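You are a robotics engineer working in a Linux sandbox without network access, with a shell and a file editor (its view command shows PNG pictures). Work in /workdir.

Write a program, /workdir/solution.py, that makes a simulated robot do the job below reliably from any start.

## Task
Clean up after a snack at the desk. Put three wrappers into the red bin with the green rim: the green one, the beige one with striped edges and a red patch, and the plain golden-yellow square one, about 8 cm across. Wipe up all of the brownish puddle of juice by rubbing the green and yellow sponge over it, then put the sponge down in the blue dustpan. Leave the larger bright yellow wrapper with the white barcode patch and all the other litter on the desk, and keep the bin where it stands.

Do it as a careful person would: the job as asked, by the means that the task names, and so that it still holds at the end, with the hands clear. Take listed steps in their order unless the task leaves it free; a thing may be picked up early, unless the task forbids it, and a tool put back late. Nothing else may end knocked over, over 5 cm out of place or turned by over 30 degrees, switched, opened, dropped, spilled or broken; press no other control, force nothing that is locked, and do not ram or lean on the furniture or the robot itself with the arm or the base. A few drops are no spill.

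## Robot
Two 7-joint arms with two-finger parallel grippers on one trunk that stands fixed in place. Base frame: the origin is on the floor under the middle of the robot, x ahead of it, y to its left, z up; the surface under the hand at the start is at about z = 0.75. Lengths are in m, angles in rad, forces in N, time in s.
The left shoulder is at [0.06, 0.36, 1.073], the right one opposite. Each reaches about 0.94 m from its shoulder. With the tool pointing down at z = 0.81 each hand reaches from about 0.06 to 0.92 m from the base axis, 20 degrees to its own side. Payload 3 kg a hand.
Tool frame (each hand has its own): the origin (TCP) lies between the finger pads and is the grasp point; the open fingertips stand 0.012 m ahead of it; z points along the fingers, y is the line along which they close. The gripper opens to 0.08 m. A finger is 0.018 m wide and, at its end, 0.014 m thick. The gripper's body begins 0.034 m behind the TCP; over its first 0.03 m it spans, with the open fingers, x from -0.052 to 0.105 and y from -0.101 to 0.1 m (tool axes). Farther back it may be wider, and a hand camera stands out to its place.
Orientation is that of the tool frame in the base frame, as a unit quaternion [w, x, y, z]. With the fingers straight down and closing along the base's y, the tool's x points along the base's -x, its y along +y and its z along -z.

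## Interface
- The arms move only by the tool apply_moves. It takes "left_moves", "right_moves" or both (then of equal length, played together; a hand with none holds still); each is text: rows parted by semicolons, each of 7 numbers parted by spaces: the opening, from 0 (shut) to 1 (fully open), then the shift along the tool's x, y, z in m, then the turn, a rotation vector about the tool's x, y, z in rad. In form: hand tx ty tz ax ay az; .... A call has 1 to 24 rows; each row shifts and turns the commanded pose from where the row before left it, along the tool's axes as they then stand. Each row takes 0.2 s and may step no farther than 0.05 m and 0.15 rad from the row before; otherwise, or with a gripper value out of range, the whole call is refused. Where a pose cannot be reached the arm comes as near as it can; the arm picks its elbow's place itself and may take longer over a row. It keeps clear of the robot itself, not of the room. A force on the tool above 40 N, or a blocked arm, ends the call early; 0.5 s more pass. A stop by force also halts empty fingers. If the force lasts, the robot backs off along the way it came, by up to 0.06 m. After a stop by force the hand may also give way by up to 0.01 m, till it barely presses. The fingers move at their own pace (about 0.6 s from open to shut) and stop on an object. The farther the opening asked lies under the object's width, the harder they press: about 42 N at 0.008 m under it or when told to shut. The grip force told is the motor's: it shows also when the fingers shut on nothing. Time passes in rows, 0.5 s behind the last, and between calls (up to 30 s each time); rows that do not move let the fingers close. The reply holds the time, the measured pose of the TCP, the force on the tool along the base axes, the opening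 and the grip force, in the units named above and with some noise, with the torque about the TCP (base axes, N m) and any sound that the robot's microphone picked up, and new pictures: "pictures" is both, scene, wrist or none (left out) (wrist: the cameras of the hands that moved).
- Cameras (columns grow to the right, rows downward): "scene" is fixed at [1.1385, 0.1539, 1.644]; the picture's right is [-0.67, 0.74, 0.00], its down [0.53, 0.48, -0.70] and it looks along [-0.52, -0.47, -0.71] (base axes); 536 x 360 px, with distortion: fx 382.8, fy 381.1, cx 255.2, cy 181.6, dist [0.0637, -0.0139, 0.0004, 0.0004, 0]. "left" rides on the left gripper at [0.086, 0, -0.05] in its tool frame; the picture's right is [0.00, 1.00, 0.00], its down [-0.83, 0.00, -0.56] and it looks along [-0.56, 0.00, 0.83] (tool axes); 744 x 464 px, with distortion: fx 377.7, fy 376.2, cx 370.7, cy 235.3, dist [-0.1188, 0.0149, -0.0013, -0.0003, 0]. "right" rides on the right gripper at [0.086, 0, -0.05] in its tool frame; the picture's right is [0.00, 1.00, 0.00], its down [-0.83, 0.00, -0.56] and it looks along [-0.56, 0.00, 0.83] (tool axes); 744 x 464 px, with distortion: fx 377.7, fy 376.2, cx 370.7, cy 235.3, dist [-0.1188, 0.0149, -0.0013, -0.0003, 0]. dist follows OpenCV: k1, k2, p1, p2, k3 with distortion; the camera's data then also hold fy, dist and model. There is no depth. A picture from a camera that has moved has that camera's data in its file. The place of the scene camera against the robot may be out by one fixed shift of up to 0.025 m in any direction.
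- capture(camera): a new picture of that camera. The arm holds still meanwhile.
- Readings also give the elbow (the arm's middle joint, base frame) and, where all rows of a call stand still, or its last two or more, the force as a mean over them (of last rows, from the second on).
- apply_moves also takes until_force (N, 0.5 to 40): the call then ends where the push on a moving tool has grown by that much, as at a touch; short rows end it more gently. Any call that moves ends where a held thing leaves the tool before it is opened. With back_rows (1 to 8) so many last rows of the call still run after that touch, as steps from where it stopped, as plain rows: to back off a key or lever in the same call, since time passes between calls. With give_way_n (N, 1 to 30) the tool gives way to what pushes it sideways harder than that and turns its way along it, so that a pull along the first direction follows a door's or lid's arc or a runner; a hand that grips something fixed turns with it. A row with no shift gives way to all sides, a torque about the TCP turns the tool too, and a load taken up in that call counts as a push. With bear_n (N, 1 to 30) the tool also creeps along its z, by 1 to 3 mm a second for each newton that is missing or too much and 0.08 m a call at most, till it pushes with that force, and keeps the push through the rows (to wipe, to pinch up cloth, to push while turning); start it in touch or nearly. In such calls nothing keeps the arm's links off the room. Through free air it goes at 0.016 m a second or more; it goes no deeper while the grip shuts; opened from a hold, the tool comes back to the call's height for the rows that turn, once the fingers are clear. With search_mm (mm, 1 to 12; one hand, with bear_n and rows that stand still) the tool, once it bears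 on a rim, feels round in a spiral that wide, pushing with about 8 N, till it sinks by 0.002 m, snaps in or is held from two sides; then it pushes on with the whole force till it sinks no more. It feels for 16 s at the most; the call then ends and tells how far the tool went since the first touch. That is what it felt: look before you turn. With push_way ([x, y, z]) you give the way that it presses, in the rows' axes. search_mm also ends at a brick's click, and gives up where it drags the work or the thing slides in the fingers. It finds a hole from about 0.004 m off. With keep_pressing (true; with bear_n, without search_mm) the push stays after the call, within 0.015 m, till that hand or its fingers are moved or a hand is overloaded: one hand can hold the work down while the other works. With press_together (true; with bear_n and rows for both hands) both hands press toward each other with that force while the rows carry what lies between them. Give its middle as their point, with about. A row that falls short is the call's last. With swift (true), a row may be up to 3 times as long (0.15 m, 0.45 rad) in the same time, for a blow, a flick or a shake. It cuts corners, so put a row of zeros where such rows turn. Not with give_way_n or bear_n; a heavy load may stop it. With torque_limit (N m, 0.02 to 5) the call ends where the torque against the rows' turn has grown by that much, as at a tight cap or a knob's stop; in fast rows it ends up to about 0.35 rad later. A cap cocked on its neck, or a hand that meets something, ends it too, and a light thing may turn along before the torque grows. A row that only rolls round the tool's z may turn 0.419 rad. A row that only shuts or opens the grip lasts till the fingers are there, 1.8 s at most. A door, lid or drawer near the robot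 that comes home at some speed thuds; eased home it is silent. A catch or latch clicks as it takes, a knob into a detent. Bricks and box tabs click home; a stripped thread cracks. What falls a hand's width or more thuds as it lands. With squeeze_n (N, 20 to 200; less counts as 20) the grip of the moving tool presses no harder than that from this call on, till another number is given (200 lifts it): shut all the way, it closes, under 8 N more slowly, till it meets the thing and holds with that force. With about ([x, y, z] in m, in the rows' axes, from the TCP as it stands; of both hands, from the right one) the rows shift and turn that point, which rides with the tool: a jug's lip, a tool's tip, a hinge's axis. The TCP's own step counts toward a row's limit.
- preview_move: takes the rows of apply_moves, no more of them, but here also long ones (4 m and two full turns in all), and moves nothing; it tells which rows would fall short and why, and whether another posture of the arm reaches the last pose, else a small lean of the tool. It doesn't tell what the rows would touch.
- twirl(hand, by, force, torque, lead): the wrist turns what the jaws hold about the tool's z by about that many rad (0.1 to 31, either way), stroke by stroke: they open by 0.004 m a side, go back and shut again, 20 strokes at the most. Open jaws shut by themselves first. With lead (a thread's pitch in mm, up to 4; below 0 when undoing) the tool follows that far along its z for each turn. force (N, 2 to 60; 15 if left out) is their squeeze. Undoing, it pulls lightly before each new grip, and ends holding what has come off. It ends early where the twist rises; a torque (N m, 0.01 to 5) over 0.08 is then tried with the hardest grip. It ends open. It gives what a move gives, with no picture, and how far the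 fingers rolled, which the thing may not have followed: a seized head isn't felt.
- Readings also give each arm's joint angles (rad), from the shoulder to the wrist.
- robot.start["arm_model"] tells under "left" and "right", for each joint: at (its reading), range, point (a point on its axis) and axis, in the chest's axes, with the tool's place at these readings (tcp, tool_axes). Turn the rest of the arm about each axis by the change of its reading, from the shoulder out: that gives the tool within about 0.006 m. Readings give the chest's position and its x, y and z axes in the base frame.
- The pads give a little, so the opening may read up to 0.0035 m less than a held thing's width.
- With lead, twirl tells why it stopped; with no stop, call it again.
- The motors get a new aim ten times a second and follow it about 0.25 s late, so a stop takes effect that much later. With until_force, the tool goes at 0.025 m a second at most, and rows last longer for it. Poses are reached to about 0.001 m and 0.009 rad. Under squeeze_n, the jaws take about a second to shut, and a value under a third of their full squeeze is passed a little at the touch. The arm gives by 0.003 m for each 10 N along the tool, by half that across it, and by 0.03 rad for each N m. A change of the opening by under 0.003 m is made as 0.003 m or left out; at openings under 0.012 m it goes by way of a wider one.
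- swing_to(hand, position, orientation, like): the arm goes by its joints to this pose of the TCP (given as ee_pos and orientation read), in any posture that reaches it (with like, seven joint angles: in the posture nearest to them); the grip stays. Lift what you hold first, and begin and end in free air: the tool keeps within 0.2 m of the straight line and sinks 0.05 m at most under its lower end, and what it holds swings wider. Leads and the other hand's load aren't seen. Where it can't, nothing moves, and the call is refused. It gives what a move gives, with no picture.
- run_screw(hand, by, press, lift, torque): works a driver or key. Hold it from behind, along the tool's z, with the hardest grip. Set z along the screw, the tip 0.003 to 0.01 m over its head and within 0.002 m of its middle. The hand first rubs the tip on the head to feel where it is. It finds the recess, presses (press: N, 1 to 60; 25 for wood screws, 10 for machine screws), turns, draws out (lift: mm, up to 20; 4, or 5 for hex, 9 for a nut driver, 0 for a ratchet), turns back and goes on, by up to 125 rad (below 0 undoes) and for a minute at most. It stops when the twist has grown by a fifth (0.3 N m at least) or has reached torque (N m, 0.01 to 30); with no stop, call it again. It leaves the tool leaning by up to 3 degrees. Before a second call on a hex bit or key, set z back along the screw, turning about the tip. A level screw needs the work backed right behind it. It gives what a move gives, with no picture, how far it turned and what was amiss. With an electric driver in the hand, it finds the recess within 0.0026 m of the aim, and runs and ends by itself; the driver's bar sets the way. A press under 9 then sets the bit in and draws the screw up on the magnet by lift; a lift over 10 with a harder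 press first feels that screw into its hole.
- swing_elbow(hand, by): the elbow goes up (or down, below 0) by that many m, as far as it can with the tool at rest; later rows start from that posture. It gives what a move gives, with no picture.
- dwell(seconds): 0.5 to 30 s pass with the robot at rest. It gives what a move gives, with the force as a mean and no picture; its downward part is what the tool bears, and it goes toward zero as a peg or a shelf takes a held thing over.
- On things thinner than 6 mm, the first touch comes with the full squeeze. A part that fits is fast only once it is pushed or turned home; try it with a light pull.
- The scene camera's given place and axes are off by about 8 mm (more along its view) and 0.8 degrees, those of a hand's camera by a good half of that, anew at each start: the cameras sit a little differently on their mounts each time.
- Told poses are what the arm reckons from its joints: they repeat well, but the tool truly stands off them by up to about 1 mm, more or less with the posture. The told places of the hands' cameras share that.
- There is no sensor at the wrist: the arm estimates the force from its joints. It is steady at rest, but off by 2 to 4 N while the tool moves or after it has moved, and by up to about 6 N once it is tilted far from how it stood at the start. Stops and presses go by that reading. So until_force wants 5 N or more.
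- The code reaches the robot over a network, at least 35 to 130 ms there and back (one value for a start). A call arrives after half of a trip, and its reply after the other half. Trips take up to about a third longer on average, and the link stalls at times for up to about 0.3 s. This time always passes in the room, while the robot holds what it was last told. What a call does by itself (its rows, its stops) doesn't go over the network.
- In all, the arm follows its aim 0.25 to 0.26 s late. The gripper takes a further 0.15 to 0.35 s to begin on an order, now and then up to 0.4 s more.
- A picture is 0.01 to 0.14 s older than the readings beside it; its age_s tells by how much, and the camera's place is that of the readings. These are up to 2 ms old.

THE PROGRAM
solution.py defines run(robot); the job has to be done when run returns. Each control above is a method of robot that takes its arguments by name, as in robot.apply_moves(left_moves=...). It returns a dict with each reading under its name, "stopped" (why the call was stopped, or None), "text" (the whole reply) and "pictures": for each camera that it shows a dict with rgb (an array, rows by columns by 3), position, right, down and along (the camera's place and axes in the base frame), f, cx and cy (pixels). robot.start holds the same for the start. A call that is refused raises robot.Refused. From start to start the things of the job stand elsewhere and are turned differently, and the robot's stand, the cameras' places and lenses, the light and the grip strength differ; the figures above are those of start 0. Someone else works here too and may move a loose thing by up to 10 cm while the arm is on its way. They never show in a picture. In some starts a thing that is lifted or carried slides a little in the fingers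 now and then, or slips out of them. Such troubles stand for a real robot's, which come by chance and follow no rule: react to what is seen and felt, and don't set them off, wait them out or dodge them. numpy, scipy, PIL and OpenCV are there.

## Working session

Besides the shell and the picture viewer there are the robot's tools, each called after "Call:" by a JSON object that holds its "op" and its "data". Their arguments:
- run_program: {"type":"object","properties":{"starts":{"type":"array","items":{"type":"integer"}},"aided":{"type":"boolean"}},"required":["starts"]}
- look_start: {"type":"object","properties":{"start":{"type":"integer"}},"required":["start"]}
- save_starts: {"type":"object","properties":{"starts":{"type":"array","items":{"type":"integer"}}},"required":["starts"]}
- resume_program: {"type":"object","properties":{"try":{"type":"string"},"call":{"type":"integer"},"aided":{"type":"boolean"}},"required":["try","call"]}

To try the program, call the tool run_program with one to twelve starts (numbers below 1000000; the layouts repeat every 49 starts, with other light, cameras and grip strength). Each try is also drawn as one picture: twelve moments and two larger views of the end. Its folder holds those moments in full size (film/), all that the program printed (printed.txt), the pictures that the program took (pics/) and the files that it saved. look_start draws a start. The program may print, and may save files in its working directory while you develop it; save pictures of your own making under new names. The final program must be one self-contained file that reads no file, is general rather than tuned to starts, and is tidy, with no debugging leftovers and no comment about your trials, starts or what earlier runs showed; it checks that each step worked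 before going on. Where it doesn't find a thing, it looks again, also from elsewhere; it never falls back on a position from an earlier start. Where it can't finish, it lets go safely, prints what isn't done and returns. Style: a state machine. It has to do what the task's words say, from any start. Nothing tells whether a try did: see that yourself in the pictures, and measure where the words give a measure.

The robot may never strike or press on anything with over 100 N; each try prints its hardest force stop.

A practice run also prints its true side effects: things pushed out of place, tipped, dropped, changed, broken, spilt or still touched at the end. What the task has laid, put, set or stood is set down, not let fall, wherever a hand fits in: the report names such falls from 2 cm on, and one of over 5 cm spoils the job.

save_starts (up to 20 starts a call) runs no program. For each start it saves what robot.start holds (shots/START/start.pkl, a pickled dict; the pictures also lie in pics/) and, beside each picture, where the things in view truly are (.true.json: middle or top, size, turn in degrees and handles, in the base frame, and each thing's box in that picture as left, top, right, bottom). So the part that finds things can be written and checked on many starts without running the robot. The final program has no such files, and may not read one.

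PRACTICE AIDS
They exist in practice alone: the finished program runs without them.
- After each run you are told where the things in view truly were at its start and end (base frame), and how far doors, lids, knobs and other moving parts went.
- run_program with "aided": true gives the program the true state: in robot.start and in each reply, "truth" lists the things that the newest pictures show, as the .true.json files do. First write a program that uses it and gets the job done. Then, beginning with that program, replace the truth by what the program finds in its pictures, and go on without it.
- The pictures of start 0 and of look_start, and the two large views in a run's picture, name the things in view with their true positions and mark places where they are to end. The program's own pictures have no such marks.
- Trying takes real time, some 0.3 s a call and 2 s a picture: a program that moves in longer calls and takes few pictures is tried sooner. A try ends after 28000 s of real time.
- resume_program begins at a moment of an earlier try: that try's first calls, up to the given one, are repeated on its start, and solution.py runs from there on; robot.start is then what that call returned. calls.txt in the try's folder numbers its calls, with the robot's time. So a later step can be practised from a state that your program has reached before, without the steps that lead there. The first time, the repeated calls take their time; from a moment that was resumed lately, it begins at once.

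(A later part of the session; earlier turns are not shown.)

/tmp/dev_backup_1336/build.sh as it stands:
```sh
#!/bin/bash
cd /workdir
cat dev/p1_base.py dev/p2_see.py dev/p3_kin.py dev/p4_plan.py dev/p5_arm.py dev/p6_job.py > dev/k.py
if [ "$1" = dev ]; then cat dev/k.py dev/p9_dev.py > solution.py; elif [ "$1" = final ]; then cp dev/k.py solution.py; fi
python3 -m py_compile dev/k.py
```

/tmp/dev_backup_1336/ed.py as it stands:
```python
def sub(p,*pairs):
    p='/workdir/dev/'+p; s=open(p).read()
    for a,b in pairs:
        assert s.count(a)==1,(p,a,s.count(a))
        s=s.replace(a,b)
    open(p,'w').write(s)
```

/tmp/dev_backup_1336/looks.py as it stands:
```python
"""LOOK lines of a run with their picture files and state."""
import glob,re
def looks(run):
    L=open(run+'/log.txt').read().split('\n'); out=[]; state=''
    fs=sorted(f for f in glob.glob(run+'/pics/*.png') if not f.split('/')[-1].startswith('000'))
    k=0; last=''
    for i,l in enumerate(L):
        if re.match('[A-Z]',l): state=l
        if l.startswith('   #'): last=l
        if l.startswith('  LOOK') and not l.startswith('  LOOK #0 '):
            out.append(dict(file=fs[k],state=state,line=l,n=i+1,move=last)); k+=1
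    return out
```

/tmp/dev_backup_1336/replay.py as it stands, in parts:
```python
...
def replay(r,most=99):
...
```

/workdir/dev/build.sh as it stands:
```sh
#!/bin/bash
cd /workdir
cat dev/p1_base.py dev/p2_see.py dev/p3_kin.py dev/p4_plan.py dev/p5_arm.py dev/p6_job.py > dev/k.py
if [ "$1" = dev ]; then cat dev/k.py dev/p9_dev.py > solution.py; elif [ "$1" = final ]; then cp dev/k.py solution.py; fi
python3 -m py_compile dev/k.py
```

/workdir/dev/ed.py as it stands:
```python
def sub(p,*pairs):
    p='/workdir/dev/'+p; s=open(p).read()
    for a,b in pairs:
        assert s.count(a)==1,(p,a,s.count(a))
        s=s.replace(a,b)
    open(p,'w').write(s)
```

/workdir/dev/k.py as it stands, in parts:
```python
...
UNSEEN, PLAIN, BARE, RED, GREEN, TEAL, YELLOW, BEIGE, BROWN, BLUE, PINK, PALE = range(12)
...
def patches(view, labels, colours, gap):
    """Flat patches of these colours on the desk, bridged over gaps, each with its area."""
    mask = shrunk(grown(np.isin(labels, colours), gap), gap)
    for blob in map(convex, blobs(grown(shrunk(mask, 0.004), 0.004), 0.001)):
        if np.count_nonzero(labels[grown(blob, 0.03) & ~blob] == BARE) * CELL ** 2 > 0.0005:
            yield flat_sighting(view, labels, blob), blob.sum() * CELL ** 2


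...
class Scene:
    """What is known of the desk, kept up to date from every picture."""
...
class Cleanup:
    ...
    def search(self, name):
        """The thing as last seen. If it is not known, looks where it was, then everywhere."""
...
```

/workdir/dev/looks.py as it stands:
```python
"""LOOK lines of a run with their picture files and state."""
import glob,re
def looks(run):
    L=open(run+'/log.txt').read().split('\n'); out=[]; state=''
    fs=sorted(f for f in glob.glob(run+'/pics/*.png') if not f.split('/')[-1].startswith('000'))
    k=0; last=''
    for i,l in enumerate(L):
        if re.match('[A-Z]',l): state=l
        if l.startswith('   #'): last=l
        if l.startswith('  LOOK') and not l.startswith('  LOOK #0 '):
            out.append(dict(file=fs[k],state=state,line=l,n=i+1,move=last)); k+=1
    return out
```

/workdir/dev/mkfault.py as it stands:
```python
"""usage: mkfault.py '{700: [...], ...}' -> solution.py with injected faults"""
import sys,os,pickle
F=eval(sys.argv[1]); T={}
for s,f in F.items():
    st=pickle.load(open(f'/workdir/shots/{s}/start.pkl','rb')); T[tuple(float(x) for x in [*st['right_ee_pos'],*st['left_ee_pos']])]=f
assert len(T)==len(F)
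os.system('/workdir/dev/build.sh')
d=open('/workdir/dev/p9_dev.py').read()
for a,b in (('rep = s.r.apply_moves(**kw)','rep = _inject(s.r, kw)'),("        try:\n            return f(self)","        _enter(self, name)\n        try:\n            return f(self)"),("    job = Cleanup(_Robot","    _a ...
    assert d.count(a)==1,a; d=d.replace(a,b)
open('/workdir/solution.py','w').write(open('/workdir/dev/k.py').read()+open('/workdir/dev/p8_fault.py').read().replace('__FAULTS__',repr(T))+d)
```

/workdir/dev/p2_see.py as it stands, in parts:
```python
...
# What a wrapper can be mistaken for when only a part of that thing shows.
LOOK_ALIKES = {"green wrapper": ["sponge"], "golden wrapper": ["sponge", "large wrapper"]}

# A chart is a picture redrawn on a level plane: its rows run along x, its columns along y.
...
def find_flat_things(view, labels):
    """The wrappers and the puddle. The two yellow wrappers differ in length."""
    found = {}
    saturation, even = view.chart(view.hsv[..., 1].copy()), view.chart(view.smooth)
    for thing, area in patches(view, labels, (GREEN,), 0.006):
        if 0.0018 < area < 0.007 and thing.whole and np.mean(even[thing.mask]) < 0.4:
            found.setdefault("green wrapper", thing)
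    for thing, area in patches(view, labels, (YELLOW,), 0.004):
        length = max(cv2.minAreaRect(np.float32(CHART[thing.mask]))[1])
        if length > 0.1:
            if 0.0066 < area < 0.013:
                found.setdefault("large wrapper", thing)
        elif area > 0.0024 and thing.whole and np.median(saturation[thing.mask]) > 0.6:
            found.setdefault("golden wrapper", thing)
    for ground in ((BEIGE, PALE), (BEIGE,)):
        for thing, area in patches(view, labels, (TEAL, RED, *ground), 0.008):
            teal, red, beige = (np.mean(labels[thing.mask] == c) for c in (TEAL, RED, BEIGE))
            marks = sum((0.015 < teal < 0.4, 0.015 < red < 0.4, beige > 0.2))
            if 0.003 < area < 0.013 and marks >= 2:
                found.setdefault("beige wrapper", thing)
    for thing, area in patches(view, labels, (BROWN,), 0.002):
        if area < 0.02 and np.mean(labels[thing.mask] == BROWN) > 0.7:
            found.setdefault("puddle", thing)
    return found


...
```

View /workdir/view/a.png

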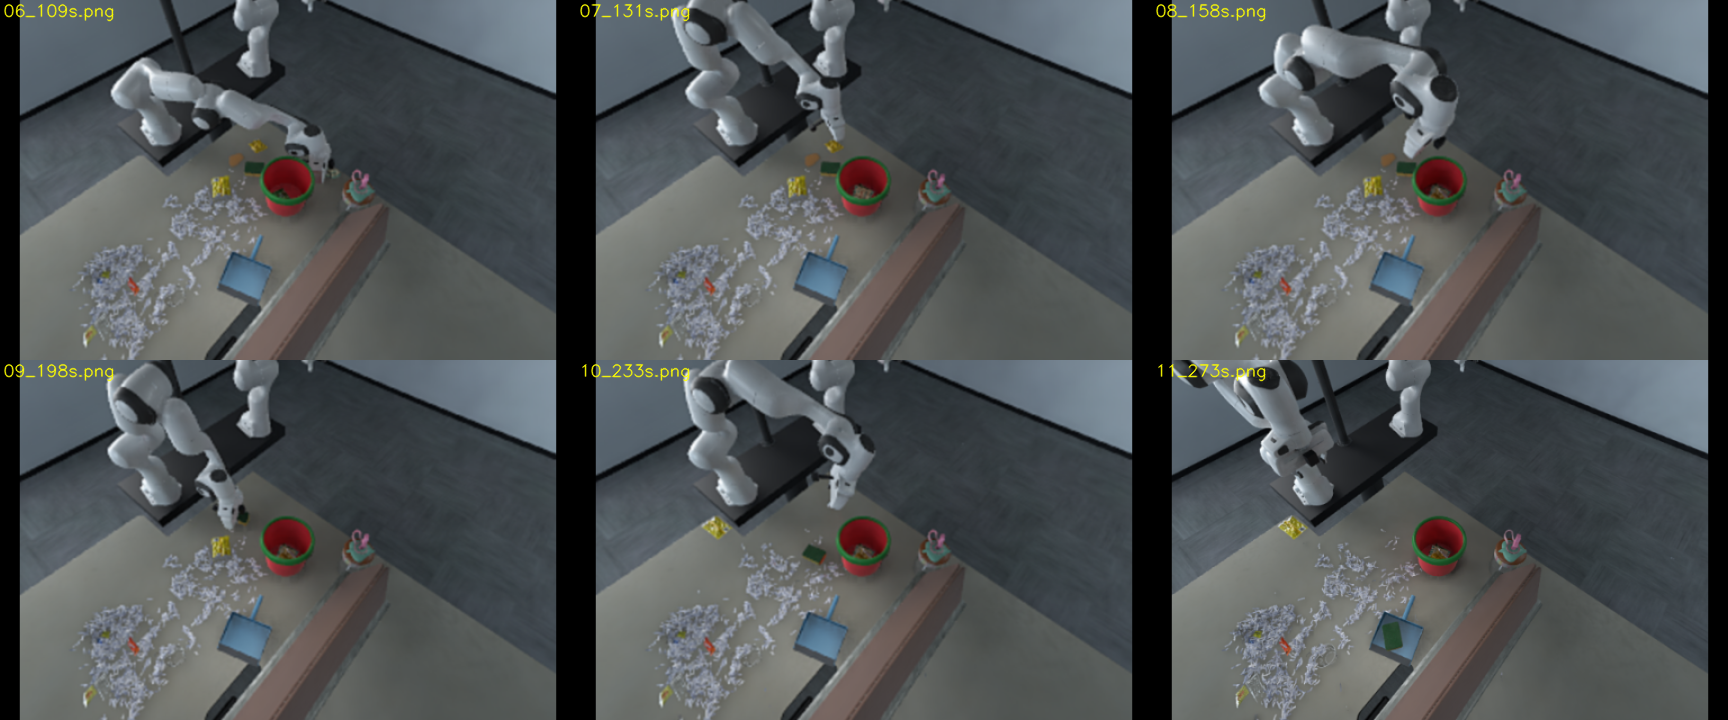

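```bash
cd /workdir/dev; cat replay.py cam.py; ls ../runs | sed 's/_start.*//' | uniq -c | tr '\n' ' '; nproc
```

```text
"""Replays the looks of runs through the current perception; prints differences from the log."""
import sys,glob,json,re; sys.path.insert(0,'dev')
from evalsee import *
from looks import looks
W=Load('x',np.array([0,0,0.028]),np.eye(3),np.array([0.05,0.04,0.022]),0.012)
def replay(r,most=99):
    sc=Scene(); text=open(r+'/log.txt').read().split('\n')
    for side in ('right','left'): sc.take_in(side,load(r+'/pics/000_%s.png'%side),0.08)
    for l in looks(r)[:most]:
        side='right' if 'right' in l['file'] else 'left'
        w=float(re.search(r' w(-?[\d.]+)',l['move'])[1]); ld=None
        if w<0.01: ld=W
        elif w<0.06:
            g=[t for t in text[:l['n']] if 'plan_sponge_grip' in t][-1]; g=eval(re.search(r'\{.*\}',g)[0]); ld=SpongeGrip(SPONGE_HALF,g['lean'],g['offset']).load()
        v,seen=sc.take_in(side,load(l['file']),w,ld)
        yield l,sc,v,seen
if __name__=='__main__':
  for r in sorted(sum((glob.glob('runs/'+a+'*') for a in sys.argv[1:]),[])):
    o=r[5:]; rails=set()
    for l,sc,v,seen in replay(r,30):
        old={m[0]:(float(m[1]),float(m[2])) for m in re.findall(r'([a-z]+)\[(-?[\d.]+) (-?[\d.]+)\]',l['line'].split('|')[1]) if m[0]!='rail'}
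        new={n.split()[0]:t.centre for n,t in seen.items()}; n=re.search(r'#\d+',l['line'])[0]
        d=['-'+k for k in old if k not in new]+['+'+k for k in new if k not in old]+['%s%.0f'%(k,1000*level_distance(old[k],new[k])) for k in new if k in old and level_distance(old[k],new[k])>0.02]
        if d: o+=' '+n+','.join(d)
        if 'rail' in sc.things: rails.add(round(sc.things['rail'].centre[0],2))
    print(o,'rail',sorted(float(x) for x in rails),flush=True)
import json, cv2, numpy as np
def load(path):
    d=json.load(open(path.replace('.png','.json'))); d['rgb']=cv2.imread(path)[:,:,::-1].copy(); return d
def project(c,P):
    d=np.asarray(P,float)-np.array(c['position'])
    z=d@np.array(c['along']); z=np.where(z>1e-3,z,1e-3)
    x=d@np.array(c['right'])/z; y=d@np.array(c['down'])/z
    k1,k2,p1,p2,k3=c['dist']; r2=np.minimum(x*x+y*y,4); k=1+k1*r2+k2*r2*r2+k3*r2**3
    xd=x*k+2*p1*x*y+p2*(r2+2*x*x); yd=y*k+p1*(r2+2*y*y)+2*p2*x*y
    return np.stack([c['cx']+c['f']*xd,c['cy']+c['fy']*yd],-1)
def patch(c,ctr,yaw,z,half=0.08,res=0.0004,grid=True):
    a=np.arange(-half,half,res); U,V=np.meshgrid(a,-a)
    P=np.stack([ctr[0]+U*np.cos(yaw)-V*np.sin(yaw),ctr[1]+U*np.sin(yaw)+V*np.cos(yaw),np.full_like(U,z)],-1)
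    uv=project(c,P).astype(np.float32)
    im=cv2.remap(c['rgb'],uv[...,0],uv[...,1],cv2.INTER_CUBIC)[:,:,::-1].copy()
    if grid:
        n=len(a)
        for g in np.arange(-half,half,0.01):
            for h in np.arange(-half,half,0.01):
                cv2.circle(im,(int(round((g+half)/res)),int(round((h+half)/res))),1 if abs(g)+abs(h)>1e-6 else 3,(255,0,255),-1)
    return im
def rays(c,uv):
    K=np.array([[c['f'],0,c['cx']],[0,c['fy'],c['cy']],[0,0,1]])
    n=cv2.undistortPoints(np.array(uv,float).reshape(-1,1,2),K,np.array(c['dist'],float)).reshape(-1,2)
    d=n[:,:1]*np.array(c['right'])+n[:,1:]*np.array(c['down'])+np.array(c['along'])
    return d/np.linalg.norm(d,axis=1,keepdims=True)
def tri(obs,axes=(0,1,2)):
    A=0;b=0
    for c,uv in obs:
        d=rays(c,[uv])[0][list(axes)]; d/=np.linalg.norm(d); M=np.eye(len(axes))-np.outer(d,d); A=A+M; b=b+M@np.array(c['position'])[list(axes)]
    return np.linalg.solve(A,b)
      1 002       1 005       1 006       1 007       1 008       1 009      12 010       1 015       1 016       6 017       1 018      12 019       2 020      12 021      12 022      12 023      12 024      10 025       1 026       1 027       1 028       1 029       1 030 2
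```

```bash
cd /workdir; cat dev/evalsee.py | head -12; cat > /tmp/back.py <<'P'
import sys,glob,re; sys.path.insert(0,'/workdir/dev')
import evalsee
from replay import *
import k as K
mod=sys.modules[Scene.__module__]
rec=[]
orig=mod.find_flat_things
def spy(view,labels):
    for ground in ((BEIGE,PALE),(BEIGE,)):
        for thing,area in patches(view,labels,(TEAL,RED,*ground),0.008):
            teal,red,beige=(np.mean(labels[thing.mask]==c) for c in (TEAL,RED,BEIGE))
            marks=sum((0.015<teal<0.4,0.015<red<0.4,beige>0.2))
            if 0.002<area<0.015 and marks<2 and beige>0.3:
                rec.append('%d [%.2f %.2f] a%.0f b%.2f%s'%(len(ground),*thing.centre[:2],area*1e4,beige,'' if thing.whole else 'p'))
    return orig(view,labels)
mod.find_flat_things=spy
for r in sorted(sum((glob.glob('runs/'+a+'*') for a in sys.argv[1:]),[])):
    o=[]
    for l,sc,v,seen in replay(r,34):
        if rec: o.append(re.search(r'#\d+',l['line'])[0]+' '+'; '.join(rec)); rec.clear()
    print(r[5:],{n.split()[0]:np.round(t.centre[:2],2).tolist() for n,t in sc.things.items() if 'wrapper' in n},*o,sep='\n    ',flush=True)
P
(python3 /tmp/back.py 025 > /tmp/b1.txt 2>&1 & python3 /tmp/back.py 023 > /tmp/b2.txt 2>&1; wait); cat /tmp/b1.txt /tmp/b2.txt | grep -v '^    {' | cut -c1-160
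```

```text
import sys,glob,os,json,time,pickle; sys.path.insert(0,'dev')
os.system('dev/build.sh')
from cam import load; from mont import montage; from k import *
PAL=np.array([[0,0,0],[70,70,70],[130,130,130],[0,0,255],[0,170,0],[200,220,0],[0,255,255],[170,220,240],[20,90,170],[255,90,0],[220,120,255],[255,255,255]],np.uint8)
NM={'bin':'red bin','sponge':'sponge','green wrapper':'pea snack wrapper','golden wrapper':'toffee wrapper','beige wrapper':'cake wrapper','dustpan':'desk dustpan','tumbler':'pink star cap'}
def true_xy(T,off=None):
    w=off if off is not None else np.array(T['pink star cap']['centre'][:2])-[0.508,0.309]
    o={k:np.array(T[v]['centre'][:2]) for k,v in NM.items() if v in T}
    o['tumbler']=w+[0.508,0.309]; o['large wrapper']=w; o['puddle']=w+[-0.074,0.158]; o['rail']=w+[0.487,0]
    y=np.radians(T['desk dustpan']['yaw']); o['dustpan']=o['dustpan']-0.05*np.array([np.cos(y),np.sin(y)])
    return o
if __name__=='__main__':
025_start700
    #3 1 [0.44 -0.46] a45 b0.45; 2 [0.88 -0.52] a129 b0.47p; 1 [0.88 -0.52] a107 b0.56p
    #5 2 [0.84 -0.51] a53 b0.62p; 1 [0.84 -0.51] a49 b0.66p
    #32 2 [0.93 -0.49] a53 b0.52p; 1 [0.93 -0.49] a53 b0.52p
    #49 2 [0.92 -0.52] a70 b0.65p; 1 [0.92 -0.52] a70 b0.65p
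    #65 2 [0.93 -0.51] a63 b0.66p; 1 [0.93 -0.51] a63 b0.66p
025_start701
    #3 2 [0.91 -0.47] a71 b0.59p; 1 [0.91 -0.47] a60 b0.70p
    #65 2 [0.84 -0.82] a83 b0.49; 1 [0.84 -0.83] a73 b0.56; 1 [0.91 -0.57] a42 b0.36
025_start702
    #5 2 [0.92 -0.47] a41 b0.56p; 1 [0.92 -0.47] a38 b0.61p
    #38 2 [0.92 -0.48] a36 b0.48p; 1 [0.92 -0.48] a32 b0.53p
    #55 2 [0.92 -0.47] a38 b0.58p; 1 [0.92 -0.47] a34 b0.64p
    #57 2 [0.93 -0.46] a74 b0.45; 1 [0.93 -0.46] a69 b0.48
    #61 2 [0.93 -0.47] a34 b0.41; 1 [0.93 -0.47] a34 b0.41
    #76 2 [0.94 -0.46] a88 b0.36p; 1 [0.95 -0.46] a82 b0.39p
    #82 1 [0.50 -0.38] a47 b0.36p
    #103 2 [0.93 -0.46] a84 b0.50; 2 [0.87 -0.38] a41 b0.32p; 1 [0.93 -0.46] a75 b0.56; 1 [0.87 -0.38] a38 b0.33p
    #109 1 [0.82 -0.40] a46 b0.31p
025_start703
025_start704
    #3 1 [0.49 -0.41] a43 b0.45
    #7 1 [0.50 -0.39] a60 b0.33p
    #33 2 [0.76 -0.00] a32 b0.86p; 1 [0.76 -0.00] a32 b0.86p
    #35 2 [0.77 -0.05] a114 b0.81; 1 [0.77 -0.05] a114 b0.81
    #37 2 [0.77 -0.05] a116 b0.80; 1 [0.77 -0.05] a115 b0.81
    #39 2 [0.75 -0.01] a31 b0.66p; 1 [0.74 -0.02] a25 b0.81p
    #41 2 [0.78 -0.04] a109 b0.81p; 1 [0.78 -0.04] a109 b0.81p
    #46 2 [0.77 -0.02] a73 b0.88p; 1 [0.77 -0.02] a73 b0.88p
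    #50 2 [0.77 -0.05] a115 b0.81; 1 [0.77 -0.05] a115 b0.81
    #52 2 [0.76 -0.01] a45 b0.86p; 1 [0.96 -0.47] a127 b0.33p; 1 [0.76 -0.01] a45 b0.86p
    #54 2 [0.76 -0.01] a40 b0.86p; 1 [0.95 -0.47] a126 b0.31; 1 [0.76 -0.01] a40 b0.86p; 1 [0.50 -0.39] a46 b0.32
    #56 2 [0.76 -0.02] a50 b0.87p; 1 [0.76 -0.02] a50 b0.87p; 1 [0.94 -0.47] a50 b0.32p
    #62 2 [0.77 -0.05] a115 b0.81; 1 [0.77 -0.05] a115 b0.81
    #64 2 [0.77 -0.05] a115 b0.82; 1 [0.77 -0.05] a115 b0.82
    #66 2 [0.77 -0.05] a114 b0.77; 1 [0.77 -0.05] a109 b0.80
    #68 2 [0.77 -0.05] a115 b0.81; 1 [0.77 -0.05] a115 b0.81
    #72 2 [0.77 -0.04] a102 b0.73p; 1 [0.77 -0.04] a102 b0.73p
    #78 2 [0.77 -0.03] a69 b0.59p; 1 [0.77 -0.03] a64 b0.62p
    #80 2 [0.76 -0.02] a65 b0.75p; 1 [0.76 -0.02] a63 b0.76p
    #82 2 [0.77 -0.03] a73 b0.79p; 1 [0.77 -0.03] a73 b0.79p
    #88 2 [0.77 -0.05] a116 b0.79; 1 [0.77 -0.05] a115 b0.80
    #90 2 [0.77 -0.05] a115 b0.81; 1 [0.77 -0.05] a115 b0.81
    #92 2 [0.78 -0.05] a115 b0.76; 1 [0.78 -0.05] a110 b0.80
025_start705
    #3 1 [0.49 -0.44] a41 b0.48p; 2 [1.00 -0.50] a52 b0.34; 1 [1.00 -0.49] a36 b0.47p
    #5 2 [1.00 -0.48] a27 b0.60p; 1 [0.99 -0.48] a24 b0.67p
    #22 2 [0.99 -0.48] a31 b0.56p; 1 [0.99 -0.48] a27 b0.64p
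    #55 2 [0.99 -0.48] a24 b0.56p; 1 [0.99 -0.48] a22 b0.60p
    #93 1 [0.53 -0.47] a23 b0.37p
025_start706
    #60 2 [0.82 -0.47] a108 b0.36p; 1 [0.83 -0.47] a88 b0.44p
025_start707
    #3 1 [0.50 -0.40] a42 b0.47; 1 [0.91 -0.46] a124 b0.42p
    #5 2 [0.88 -0.47] a94 b0.40p; 1 [0.90 -0.47] a64 b0.59p
    #20 1 [0.90 -0.47] a63 b0.60p
    #39 1 [0.91 -0.48] a50 b0.56p
    #74 1 [0.50 -0.39] a45 b0.40p
025_start708
    #3 1 [0.50 -0.40] a43 b0.44
    #39 1 [0.88 -0.45] a21 b0.45p
    #43 1 [0.86 0.04] a33 b0.67p
    #60 1 [0.89 -0.46] a54 b0.56p
    #106 2 [0.88 -0.45] a23 b0.37p
025_start714
023_start1960
023_start1964
023_start1966
    #4 2 [0.62 -0.09] a22 b0.34
    #21 2 [1.10 -0.18] a22 b0.55p; 1 [1.10 -0.18] a22 b0.55p
    #38 2 [1.10 -0.18] a21 b0.69p; 1 [1.10 -0.18] a21 b0.69p
    #52 2 [1.12 -0.18] a53 b0.45p; 1 [1.11 -0.18] a45 b0.52p
023_start1979
    #3 1 [0.49 -0.46] a44 b0.42; 2 [0.99 -0.51] a62 b0.31; 1 [0.99 -0.50] a41 b0.46p
    #36 2 [0.99 -0.46] a21 b0.37p
023_start1981
    #3 1 [0.49 -0.41] a37 b0.46; 1 [0.91 -0.46] a88 b0.40p
    #5 2 [0.90 -0.47] a36 b0.62p; 1 [0.90 -0.47] a36 b0.62p
    #20 2 [0.89 -0.47] a27 b0.56p; 1 [0.89 -0.47] a27 b0.56p
    #39 2 [0.90 -0.47] a33 b0.58p; 1 [0.90 -0.47] a33 b0.58p
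    #55 2 [0.91 -0.47] a38 b0.52p; 1 [0.90 -0.47] a36 b0.54p
    #61 2 [0.92 -0.45] a85 b0.40p; 1 [0.92 -0.45] a81 b0.42p
023_start1983
023_start1984
    #3 1 [0.49 -0.41] a38 b0.46
    #7 1 [0.51 -0.39] a48 b0.42p
023_start1986
023_start1988
    #60 1 [0.48 -0.37] a87 b0.44
023_start1989
    #3 2 [0.98 -0.48] a63 b0.34p; 1 [0.98 -0.47] a49 b0.43
    #59 2 [0.50 -0.38] a68 b0.36; 1 [0.50 -0.38] a56 b0.42
023_start1990
    #5 2 [0.79 -0.45] a26 b0.81p; 1 [0.79 -0.45] a26 b0.81p
    #22 2 [0.79 -0.45] a31 b0.71p; 1 [0.79 -0.45] a31 b0.71p
    #38 2 [0.80 -0.45] a23 b0.75p; 1 [0.80 -0.45] a23 b0.75p
    #55 2 [0.80 -0.45] a33 b0.64p; 1 [0.80 -0.45] a33 b0.64p
023_start1992
```

```bash
cd /workdir; sed -i "s/if 0.002<area<0.015 and marks<2 and beige>0.3:/if 0.003<area<0.015 and marks<2 and beige>0.55 and len(ground)==1:/; s/rec.append('%d \[%.2f %.2f\] a%.0f b%.2f%s'%(len(ground),\*thing.centre\[:2\],area\*1e4,beige,/rec.append('[%.2f %.2f] a%.0f b%.2f even%.2f sat%.2f val%.2f%s'%(*thing.centre[:2],area*1e4,beige,view.chart(view.smooth)[thing.mask].mean(),np.median(view.chart(view.hsv[...,1].copy())[thing.mask]),np.median(view.chart(view.hsv[...,2].copy())[thing.mask]),/" /tmp/back.py; (python3 /tmp/back.py 025 > /tmp/b1.txt 2>&1 & python3 /tmp/back.py 023 022 > /tmp/b2.txt 2>&1; wait); cat /tmp/b1.txt /tmp/b2.txt | grep -v '^    {' | cut -c1-160 | awk '/^0/{printf "\n%s",$0; next}{printf "%s",$0}' | cut -c1-900
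```

```text
025_start700    #3 [0.88 -0.52] a107 b0.56 even0.90 sat0.07 val1.32p    #5 [0.84 -0.51] a49 b0.66 even0.95 sat0.08 val1.35p    #49 [0.92 -0.52] a70 b0.65 even1.00 sat0.07 val1.29p    #65 [0.93 -0.51] a63 b0.66 even1.00 sat0.07 val1.29p
025_start701    #3 [0.91 -0.47] a60 b0.70 even1.00 sat0.06 val1.31p    #65 [0.84 -0.83] a73 b0.56 even0.97 sat0.06 val1.37
025_start702    #5 [0.92 -0.47] a38 b0.61 even1.00 sat0.06 val1.35p    #55 [0.92 -0.47] a34 b0.64 even1.00 sat0.06 val1.37p    #103 [0.93 -0.46] a75 b0.56 even1.00 sat0.06 val1.33
025_start703
025_start704    #33 [0.76 -0.00] a32 b0.86 even0.36 sat0.15 val1.55p    #35 [0.77 -0.05] a114 b0.81 even0.34 sat0.15 val1.57    #37 [0.77 -0.05] a115 b0.81 even0.35 sat0.15 val1.55    #41 [0.78 -0.04] a109 b0.81 even0.34 sat0.16 val1.52p    #46 [0.77 -0.02] a73 b0.88 even0.31 sat0.14 val1.58p    #50 [0.77 -0.05] a115 b0.81 even0.33 sat0.15 val1.48    #52 [0.76 -0.01] a45 b0.86 even0.40 sat0.17 val1.45p    #54 [0.76 -0.01] a40 b0.86 even0.42 sat0.17 val1.41p    #56 [0.76 -0.02] a50 b0.87 even0.43 sat0.15 val1.49p    #62 [0.77 -0.05] a115 b0.81 even0.33 sat0.16 val1.50    #64 [0.77 -0.05] a115 b0.82 even0.36 sat0.17 val1.43    #66 [0.77 -0.05] a109 b0.80 even0.21 sat0.15 val1.35    #68 [0.77 -0.05] a115 b0.81 even0.32 sat0.14 val1.59    #72 [0.77 -0.04] a102 b0.73 even0.32 sat0.15 val1.43p    #78 [0.77 -0.03] a64 b0.62 even0.34 sat0.13 val1.29p    #80 [0.76 -0.02] a63 b0.76 even0.33 sat0.1
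025_start705
025_start706
025_start707    #5 [0.90 -0.47] a64 b0.59 even0.95 sat0.08 val1.37p    #20 [0.90 -0.47] a63 b0.60 even0.92 sat0.08 val1.37p    #39 [0.91 -0.48] a50 b0.56 even0.89 sat0.08 val1.36p
025_start708    #43 [0.86 0.04] a33 b0.67 even0.00 sat0.11 val1.43p    #60 [0.89 -0.46] a54 b0.56 even0.96 sat0.06 val1.49p
025_start714
022_start1961
022_start1966    #38 [1.12 -0.18] a48 b0.61 even1.00 sat0.06 val1.30p    #52 [1.12 -0.18] a56 b0.74 even0.99 sat0.06 val1.31p    #72 [1.12 -0.18] a49 b0.59 even1.00 sat0.06 val1.29p
022_start1971
022_start1974    #5 [0.85 -0.51] a54 b0.63 even0.91 sat0.09 val1.33p
022_start1980
022_start1981    #5 [0.89 -0.47] a39 b0.58 even1.00 sat0.07 val1.29p
022_start1982    #5 [0.90 -0.46] a59 b0.60 even0.94 sat0.07 val1.34p
022_start1985
022_start1987
022_start1988
022_start1991
022_start1996    #39 [0.85 -0.54] a34 b0.78 even1.00 sat0.07 val1.39p
023_start1960
023_start1964
023_start1966
023_start1979
023_start1981    #5 [0.90 -0.47] a36 b0.62 even1.00 sat0.07 val1.30p    #39 [0.90 -0.47] a33 b0.58 even0.99 sat0.07 val1.29p
023_start1983
023_start1984
023_start1986
023_start1988
023_start1989
023_start1990    #22 [0.79 -0.45] a31 b0.71 even1.00 sat0.10 val1.29p    #55 [0.80 -0.45] a33 b0.64 even1.00 sat0.09 val1.29p
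023_start1992
```

```bash
cd /workdir/dev; python3 - <<'P'
from ed import sub
sub('p2_see.py',
('''    """The wrappers and the puddle. The two yellow wrappers differ in length."""
''','''    """The wrappers and the puddle.

    The two yellow wrappers differ in length. The beige one has only small print on its back,
    which tells it from glare on the desk.
    """
'''),
('''            if 0.003 < area < 0.013 and marks >= 2:
''','''            face_down = beige > 0.65 and np.mean(even[thing.mask]) < 0.75
            if 0.003 < area < 0.013 and (marks >= 2 or face_down):
'''),
('''LOOK_ALIKES = {"green wrapper": ["sponge"], "golden wrapper": ["sponge", "large wrapper"]}
''','''LOOK_ALIKES = {"green wrapper": ["sponge"], "beige wrapper": ["large wrapper"],
               "golden wrapper": ["sponge", "large wrapper"]}
'''))
P
./build.sh; awk 'length>100{print FILENAME": "FNR}' p[1-6]*.py; grep -n '_FAULTS =' ../runs/025_start704/solution.py | cut -c1-2500
```

```text
1718:_FAULTS = {(0.354, -0.3902, 1.1721, 0.4849, -0.0079, 1.1821): [('drop', 'discard_wrapper', 'green wrapper', 1, 0.4, 0), ('drop', 'wipe', 'puddle', 1, 0.7, 0)], (0.4772, -0.3968, 1.2092, 0.5551, 0.0683, 1.2357): [('drop', 'discard_wrapper', 'beige wrapper', 1, 0.5, 0), ('drop', 'check_puddle', 'puddle', 1, 0.6, 0)], (0.4423, -0.4258, 1.1744, 0.5811, 0.095, 1.232): [('drop', 'discard_wrapper', 'golden wrapper', 1, 0.4, 1), ('drop', 'stow_sponge', 'sponge', 1, 0.5, 0)], (0.4318, -0.4202, 1.2445, 0.6011, 0.0416, 1.2005): [('drop', 'discard_wrapper', 'green wrapper', 1, 0.9, 1), ('drop', 'wipe', 'puddle', 5, 0.3, 0)], (0.4884, -0.3974, 1.2402, 0.485, 0.018, 1.2136): [('drop', 'discard_wrapper', 'beige wrapper', 2, 0.5, 0), ('drop', 'stow_sponge', 'sponge', 2, 0.5, 0)], (0.4014, -0.4231, 1.1621, 0.555, 0.013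, 1.1942): [('shift', 'pinch_wrapper', 'green wrapper', 'green wrapper', -0.06, -0.07), ('shift', 'take_sponge', 'puddle', 'sponge', -0.07, 0.05), ('shift', 'discard_wrapper', 'beige wrapper', 'bin', -0.07, 0.06), ('shift', 'stow_sponge', 'sponge', 'dustpan', -0.08, 0.05)], (0.4231, -0.3721, 1.1761, 0.3334, 0.0405, 1.1724): [('shift', 'pinch_wrapper', 'golden wrapper', 'golden wrapper', 0.09, -0.03), ('shift', 'discard_wrapper', 'green wrapper', 'bin', 0.05, -0.08), ('shift', 'stow_sponge', 'sponge', 'dustpan', 0.03, -0.09)], (0.4686, -0.3383, 1.1817, 0.5332, 0.1041, 1.2188): [('flip',)], (0.4229, -0.3951, 1.1791, 0.5683, 0.0801, 1.2691): [('drop', 'discard_wrapper', 'golden wrapper', 1, 0.75, 0), ('drop', 'stow_sponge', 'sponge', 1, 0.25, 0)], (0.5488, -0.4103, 1.2605, 0.479, 0.0769, 1.2578): [('drop', 'discard_wrapper', 'beige wrapper', 1, 0.25, 1), ('drop', 'stow_sponge', 'sponge', 1, 0.9, 0)]}
```

```bash
cd /workdir; python3 dev/mkfault.py "{704:[('drop','discard_wrapper','beige wrapper',2,0.5,0)],703:[('flip',)],709:[('drop','discard_wrapper','green wrapper',2,0.5,0),('drop','wipe','puddle',2,0.4,0)],710:[('drop','discard_wrapper','golden wrapper',2,0.3,1),('drop','discard_wrapper','green wrapper',1,0.15,1)],711:[('drop','discard_wrapper','beige wrapper',2,0.5,1),('drop','stow_sponge','sponge',4,0.4,0)],712:[('drop','discard_wrapper','green wrapper',1,0.7,0),('drop','discard_wrapper','golden wrapper',2,0.6,0)],713:[('drop','discard_wrapper','beige wrapper',1,0.7,0),('drop','stow_sponge','sponge',3,0.7,0)],715:[('drop','discard_wrapper','golden wrapper',1,0.55,0),('drop','discard_wrapper','beige wrapper',1,0.6,1),('shift','wipe','puddle','dustpan',0.0,0.09)]}"; wc -l solution.py
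```

```text
1852 solution.py
```

Call:
{"op": "run_program", "data": {"starts": [703,704,709,710,711,712,713,715], "aided": true}}

```text
start 703: the program ran to its end; ended at 202 s after 88 calls; force stops 0; side effects: none; picture: runs/031_start703/film.png
truly, at the start (base frame, m): toffee wrapper middle [0.354, -0.05, 0.757], turned -44.0 degrees; red bin middle [0.73, -0.3, 0.849], turned -90.0 degrees; pea snack wrapper middle [0.539, -0.084, 0.755], turned 6.0 degrees; cake wrapper middle [0.752, -0.06, 0.754], turned -75.0 degrees; sponge middle [0.545, -0.265, 0.766]; desk dustpan middle [0.758, -0.549, 0.778], turned -88.0 degrees; green bin ring middle [0.73, -0.3, 0.938], turned -90.0 degrees
truly, at the end (base frame, m): toffee wrapper middle [0.721, -0.322, 0.779]; red bin middle [0.73, -0.3, 0.849], turned -90.0 degrees; pea snack wrapper middle [0.708, -0.283, 0.759]; cake wrapper middle [0.725, -0.297, 0.765]; sponge middle [0.756, -0.497, 0.769]; desk dustpan middle [0.758, -0.549, 0.778], turned -88.0 degrees
t=202 calls=88 cpu=26

start 704: the program ran to its end; ended at 230 s after 103 calls; force stops 0; side effects: none; picture: runs/031_start704/film.png
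truly, at the start (base frame, m): toffee wrapper middle [0.339, -0.018, 0.757], turned -158.0 degrees; red bin middle [0.78, -0.25, 0.849], turned -90.0 degrees; pea snack wrapper middle [0.501, -0.054, 0.755], turned 179.0 degrees; cake wrapper middle [0.724, 0.012, 0.754], turned -116.0 degrees; sponge middle [0.545, -0.152, 0.766]; desk dustpan middle [0.797, -0.544, 0.778], turned -164.0 degrees; green bin ring middle [0.78, -0.25, 0.938], turned -90.0 degrees
truly, at the end (base frame, m): toffee wrapper middle [0.774, -0.258, 0.779]; red bin middle [0.78, -0.25, 0.849], turned -90.0 degrees; pea snack wrapper middle [0.81, -0.266, 0.759]; cake wrapper middle [0.77, -0.256, 0.764]; sponge middle [0.839, -0.528, 0.769], turned 13.0 degrees; desk dustpan middle [0.797, -0.544, 0.778], turned -164.0 degrees
DISCARD_WRAPPER: the beige wrapper slipped out
t=230 calls=101 cpu=29

start 709: the program ran to its end; ended at 263 s after 123 calls; force stops 0; side effects: none; picture: runs/031_start709/film.png
truly, at the start (base frame, m): toffee wrapper middle [0.326, -0.106, 0.757], turned -87.0 degrees; red bin middle [0.715, -0.248, 0.849], turned 20.0 degrees; pea snack wrapper middle [0.617, -0.008, 0.755], turned -49.0 degrees; cake wrapper middle [0.832, 0.005, 0.754], turned -55.0 degrees; sponge middle [0.442, -0.099, 0.766]; desk dustpan middle [0.784, -0.515, 0.778], turned 10.0 degrees; green bin ring middle [0.715, -0.248, 0.938], turned 20.0 degrees
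truly, at the end (base frame, m): toffee wrapper middle [0.689, -0.221, 0.781]; red bin middle [0.715, -0.248, 0.849], turned 20.0 degrees; pea snack wrapper middle [0.72, -0.241, 0.76]; cake wrapper middle [0.725, -0.251, 0.768]; sponge middle [0.731, -0.522, 0.769], turned 0.0 degrees; desk dustpan middle [0.784, -0.515, 0.778], turned 10.0 degrees
DISCARD_WRAPPER: the green wrapper slipped out
WIPE: the sponge slipped out
t=263 calls=119 cpu=35

start 710: the program ran to its end; ended at 238 s after 109 calls; force stops 0; side effects: none; picture: runs/031_start710/film.png
truly, at the start (base frame, m): toffee wrapper middle [0.359, -0.121, 0.757], turned -32.0 degrees; red bin middle [0.78, -0.25, 0.849], turned -90.0 degrees; pea snack wrapper middle [0.499, 0.024, 0.755], turned -119.0 degrees; cake wrapper middle [0.796, 0.014, 0.754], turned -81.0 degrees; sponge middle [0.519, -0.113, 0.766]; desk dustpan middle [0.852, -0.551, 0.778], turned -86.0 degrees
truly, at the end (base frame, m): toffee wrapper middle [0.643, -0.207, 0.758]; red bin middle [0.78, -0.25, 0.849], turned -90.0 degrees; pea snack wrapper middle [0.785, -0.24, 0.758]; cake wrapper middle [0.78, -0.254, 0.764]; sponge middle [0.837, -0.503, 0.769], turned -82.0 degrees; desk dustpan middle [0.852, -0.551, 0.778], turned -86.0 degrees
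CHECK_BIN: the green wrapper lies beside the bin
t=238 calls=103 cpu=27

start 711: the program ran to its end; ended at 381 s after 179 calls; force stops 0; side effects: sponge tipped; sponge was dropped, not set down; sponge was let fall 6 cm into its place; picture: runs/031_start711/film.png
truly, at the start (base frame, m): toffee wrapper middle [0.258, -0.065, 0.757], turned -123.0 degrees; red bin middle [0.68, -0.25, 0.849], turned -90.0 degrees; pea snack wrapper middle [0.588, -0.074, 0.755], turned 75.0 degrees; cake wrapper middle [0.756, -0.052, 0.754], turned 162.0 degrees; sponge middle [0.507, -0.219, 0.766]; desk dustpan middle [0.813, -0.543, 0.778], turned 176.0 degrees; green bin ring middle [0.68, -0.25, 0.938], turned -90.0 degrees
truly, at the end (base frame, m): red bin middle [0.68, -0.25, 0.849], turned -90.0 degrees; pea snack wrapper middle [0.677, -0.271, 0.757]; cake wrapper middle [0.676, -0.244, 0.761]; sponge middle [0.853, -0.549, 0.785], turned 175.0 degrees; desk dustpan middle [0.813, -0.543, 0.778], turned 176.0 degrees; green bin ring middle [0.68, -0.25, 0.938], turned -90.0 degrees
CHECK_BIN: the beige wrapper does not show in the bin
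STOW_SPONGE: the sponge slipped out
TAKE_SPONGE: no pose is both clear and in reach
TAKE_SPONGE: the dustpan is nowhere to be seen
t=381 calls=174 cpu=62

start 712: the program ran to its end; ended at 256 s after 114 calls; force stops 0; side effects: none; picture: runs/031_start712/film.png
truly, at the start (base frame, m): toffee wrapper middle [0.375, -0.026, 0.757], turned 9.0 degrees; red bin middle [0.757, -0.26, 0.849], turned 89.0 degrees; pea snack wrapper middle [0.52, -0.019, 0.755], turned 75.0 degrees; cake wrapper middle [0.795, -0.026, 0.754], turned -71.0 degrees; sponge middle [0.516, -0.155, 0.766]; desk dustpan middle [0.792, -0.545, 0.778], turned -33.0 degrees; green bin ring middle [0.757, -0.26, 0.938], turned 89.0 degrees; pink star cap middle [0.978, -0.084, 0.994], turned -90.0 degrees
truly, at the end (base frame, m): red bin middle [0.757, -0.26, 0.849], turned 89.0 degrees; pea snack wrapper middle [0.758, -0.277, 0.759]; cake wrapper middle [0.751, -0.261, 0.764]; sponge middle [0.746, -0.518, 0.769], turned 154.0 degrees; desk dustpan middle [0.792, -0.545, 0.778], turned -33.0 degrees
DISCARD_WRAPPER: the green wrapper slipped out
DISCARD_WRAPPER: the golden wrapper slipped out
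t=256 calls=110 cpu=29

start 713: the program ran to its end; ended at 317 s after 137 calls; force stops 0; side effects: sponge tipped; sponge was dropped, not set down; sponge was let fall 19 cm into its place; picture: runs/031_start713/film.png
truly, at the start (base frame, m): toffee wrapper middle [0.329, -0.043, 0.757], turned -180.0 degrees; red bin middle [0.728, -0.273, 0.849], turned 82.0 degrees; pea snack wrapper middle [0.462, -0.008, 0.755], turned -170.0 degrees; cake wrapper middle [0.744, -0.05, 0.754], turned -148.0 degrees; sponge middle [0.46, -0.146, 0.766]; desk dustpan middle [0.824, -0.54, 0.778], turned 167.0 degrees
truly, at the end (base frame, m): red bin middle [0.728, -0.273, 0.849], turned 82.0 degrees; pea snack wrapper middle [0.74, -0.27, 0.759]; cake wrapper middle [0.731, -0.268, 0.765]; sponge middle [0.883, -0.558, 0.768]; desk dustpan middle [0.824, -0.54, 0.778], turned 167.0 degrees
DISCARD_WRAPPER: the beige wrapper slipped out
STOW_SPONGE: the sponge slipped out
TAKE_SPONGE: the sponge is out of reach
TAKE_SPONGE: the sponge is out of reach
TAKE_SPONGE: the sponge is out of reach
TAKE_SPONGE: the sponge is out of reach
TAKE_SPONGE: the sponge is out of reach
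Not done: the sponge is not in the dustpan.
t=317 calls=133 cpu=58

start 715: the program ran to its end; ended at 287 s after 124 calls; force stops 0; side effects: none; picture: runs/031_start715/film.png
truly, at the start (base frame, m): toffee wrapper middle [0.421, -0.028, 0.757], turned -160.0 degrees; red bin middle [0.758, -0.264, 0.849], turned -176.0 degrees; pea snack wrapper middle [0.658, 0.019, 0.755], turned 64.0 degrees; cake wrapper middle [0.855, -0.038, 0.754], turned -111.0 degrees; sponge middle [0.576, -0.23, 0.766]; desk dustpan middle [0.837, -0.516, 0.778], turned -163.0 degrees
truly, at the end (base frame, m): red bin middle [0.758, -0.264, 0.849], turned -176.0 degrees; pea snack wrapper middle [0.722, -0.251, 0.759]; cake wrapper middle [0.765, -0.27, 0.762]; sponge middle [0.882, -0.5, 0.769], turned 28.0 degrees; desk dustpan middle [0.837, -0.516, 0.778], turned -163.0 degrees
CHECK_BIN: the beige wrapper lies beside the bin
DISCARD_WRAPPER: the golden wrapper slipped out
t=287 calls=119 cpu=33
```

```bash
cd /workdir; awk '/^PINCH_WRAPPER golden/{p=1} p' runs/031_start710/log.txt | sed 's/ q \[[^]]*\]//' | grep -v plan_ | cut -c1-200 | head -44; grep DEBUG runs/031_start710/log.txt
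```

```text
PINCH_WRAPPER golden wrapper t123
   #58 t127.7 r n14 [0.364 -0.124 0.876 0.068 -0.016 0.001] F [-1 -2 1] w0.0799 g0 clr 99/99/99  
  LOOK #59 right eye [0.28 -0.13 0.92] | rail1.002, sponge[0.515 -0.114] e4, large[0.519 -0.373] e20 part, golden[0.354 -0.123] e6, puddle[0.444 -0.227]
   #60 t129.8 r n3 [0.355 -0.123 0.789 0.036 -0.006 -0.002] F [-0 -1 -0] w0.0799 g0 clr 73/99/99  
      TRUTH toffee wrapper [0.359 -0.121 0.757] -> [0.359 -0.121 0.754]
   #61 t132.3 r n15 [0.355 -0.122 0.765 0.044 -0.004 -0.000] F [-0 -1 1] w0.0799 g0 clr 49/99/99 {'until_force': 5} stopped in row 9: touch
      TRUTH toffee wrapper [0.359 -0.121 0.754] -> [0.355 -0.123 0.762]
   #62 t137.7 r n2 [0.355 -0.122 0.765 0.040 -0.000 0.008] F [-1 -1 4] w0.0017 g21 clr 48/99/99 {'bear_n': 4, 'squeeze_n': 20} 
   #63 t138.7 r n2 [0.355 -0.123 0.788 0.040 -0.002 0.008] F [0 -1 -2] w0.0017 g21 clr 71/99/99  
DISCARD_WRAPPER golden wrapper t139
   #64 t141.4 r n8 [0.524 -0.187 0.959 0.040 -0.004 0.008] F [-0 -2 -2] w0.0013 g20 clr 99/99/99  
!! INJECT ('drop', 'discard_wrapper', 'golden wrapper', 2, 0.3, 1) [0.606 -0.206 1.010]
   #65 t151.7 r n10 [0.794 -0.251 1.129 0.042 0.004 0.004] F [-0 -1 -2] w0.0010 g0 clr 99/99/99  
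  LOOK #66 right eye [0.71 -0.25 1.17] | rail1.002, bin[0.775 -0.250] e5 part, tumbler[1.033 -0.079] e7, dustpan[0.844 -0.491] e11 part
   #67 t153.7 r n4 [0.780 -0.249 1.015 0.269 -0.018 -0.002] F [0 -2 -1] w0.0010 g0 clr 90/99/99  
   #68 t157.9 r n18 [0.781 -0.248 0.935 0.267 -0.011 -0.008] F [1 -3 -1] w0.0010 g0 clr 16/99/99 {'until_force': 12} 
   #69 t160.2 r n2 [0.781 -0.248 0.935 0.267 -0.011 -0.008] F [1 -3 -1] w0.0799 g0 clr 17/99/99  
   #70 t161.8 r n5 [0.781 -0.248 0.996 0.267 -0.011 -0.008] F [1 -3 -1] w0.0799 g0 clr 50/99/99  
CHECK_BIN golden wrapper t162
   #71 t163.7 r n5 [0.727 -0.266 1.140 0.246 -0.245 -0.059] F [0 -4 -4] w0.0799 g0 clr 99/99/99  
  LOOK #72 right eye [0.66 -0.28 1.21] | rail0.998, bin[0.775 -0.251] e5, dustpan[0.842 -0.495] e9, sponge[0.515 -0.115] e4 part
  DEBUG [0.0, 10.6, 0.0, 154.1, 0.0, 0.6, 0.0, 4.8, 7.1, 0.0, 0.0, 4.4]
TAKE_SPONGE puddle t164
   #73 t166.7 r n8 [0.772 -0.486 1.040 0.048 -0.207 -0.059] F [-0 -1 -0] w0.0799 g0 clr 99/99/99  
  LOOK #74 right eye [0.70 -0.48 1.10] | rail0.998, dustpan[0.844 -0.499] e5
   #75 t170.4 r n12 [0.460 -0.224 1.023 0.196 -0.490 -0.099] F [0 -3 -2] w0.0799 g0 clr 99/99/99  
  LOOK #76 right eye [0.41 -0.23 1.10] | rail0.998, sponge[0.515 -0.113] e4, large[0.515 -0.387] e8, puddle[0.448 -0.232]
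   #77 t175.7 r n6 [0.514 -0.114 0.886 -0.064 -0.006 0.000] F [0 -2 -2] w0.0799 g0 clr 99/99/99  
  LOOK #78 right eye [0.43 -0.11 0.93] | rail0.998, sponge[0.518 -0.113] e1, puddle[0.450 -0.227] part
   #79 t177.9 r n5 [0.519 -0.114 0.801 -0.080 0.007 0.014] F [-1 -2 -1] w0.0799 g0 clr 7/99/99  
   #80 t179.8 r n7 [0.518 -0.113 0.776 -0.072 0.004 0.006] F [-0 -2 -2] w0.0799 g0 clr -6/99/99 {'until_force': 5} 
   #81 t181.8 r n2 [0.518 -0.113 0.776 -0.072 0.006 0.006] F [1 -1 2] w0.0337 g9 clr 0/99/99 {'squeeze_n': 200} 
   #82 t182.7 r n2 [0.518 -0.113 0.800 -0.072 0.004 0.006] F [0 -1 -2] w0.0337 g9 clr 83/99/99  
WIPE puddle t183
   #83 t185.8 r n9 [0.449 -0.231 0.888 -1.172 -0.001 -0.004] F [0 -2 -2] w0.0337 g9 clr 99/99/99  
   #84 t186.9 r n3 [0.449 -0.232 0.801 -1.169 -0.002 -0.003] F [-1 -1 -1] w0.0337 g9 clr 84/99/99  
   #85 t189.3 r n9 [0.449 -0.231 0.775 -1.169 0.006 -0.002] F [1 -4 3] w0.0337 g10 clr 58/99/99 {'until_force': 12} 
   #86 t194.7 r n24 [0.455 -0.250 0.773 -1.168 -0.001 -0.004] F [-2 -2 3] w0.0337 g9 clr 57/99/99  
   #87 t200.0 r n24 [0.458 -0.249 0.773 -1.169 0.008 0.004] F [1 -0 4] w0.0337 g10 clr 56/99/99  
   #88 t205.4 r n24 [0.454 -0.251 0.773 -1.169 -0.004 -0.007] F [-3 -2 4] w0.0337 g10 clr 56/99/99  
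   #89 t210.7 r n24 [0.457 -0.249 0.773 -1.169 0.006 -0.002] F [2 0 3] w0.0337 g10 clr 56/99/99  
   #90 t211.7 r n2 [0.456 -0.251 0.796 -1.168 0.002 -0.004] F [1 -3 -1] w0.0337 g8 clr 76/99/99  
CHECK_PUDDLE puddle t212
   #91 t215.1 r n13 [0.521 -0.217 0.872 0.206 -0.208 -0.034] F [1 -2 -1] w0.0337 g9 clr 72/99/99  
  DEBUG [0.0, 0.0, 0.0, 181.4, 0.0, 0.0, 0.0, 0.0, 0.0, 0.0, 0.0, 0.0]
  DEBUG [0.0, 0.0, 0.0, 181.4, 0.0, 0.0, 0.0, 0.0, 0.0, 0.0, 0.0, 0.0]
  DEBUG [0.0, 0.0, 0.0, 181.5, 0.0, 0.0, 0.0, 0.0, 0.0, 0.0, 0.0, 0.0]
  DEBUG [0.0, 8.4, 0.0, 165.3, 5.7, 0.0, 0.6, 0.0, 0.6, 0.0, 0.0, 0.9]
  DEBUG [0.0, 13.1, 0.0, 152.6, 0.6, 0.9, 0.0, 9.0, 2.2, 0.0, 0.0, 3.2]
  DEBUG [0.0, 10.6, 0.0, 154.1, 0.0, 0.6, 0.0, 4.8, 7.1, 0.0, 0.0, 4.4]
  DEBUG (0, 9, 1038)
```

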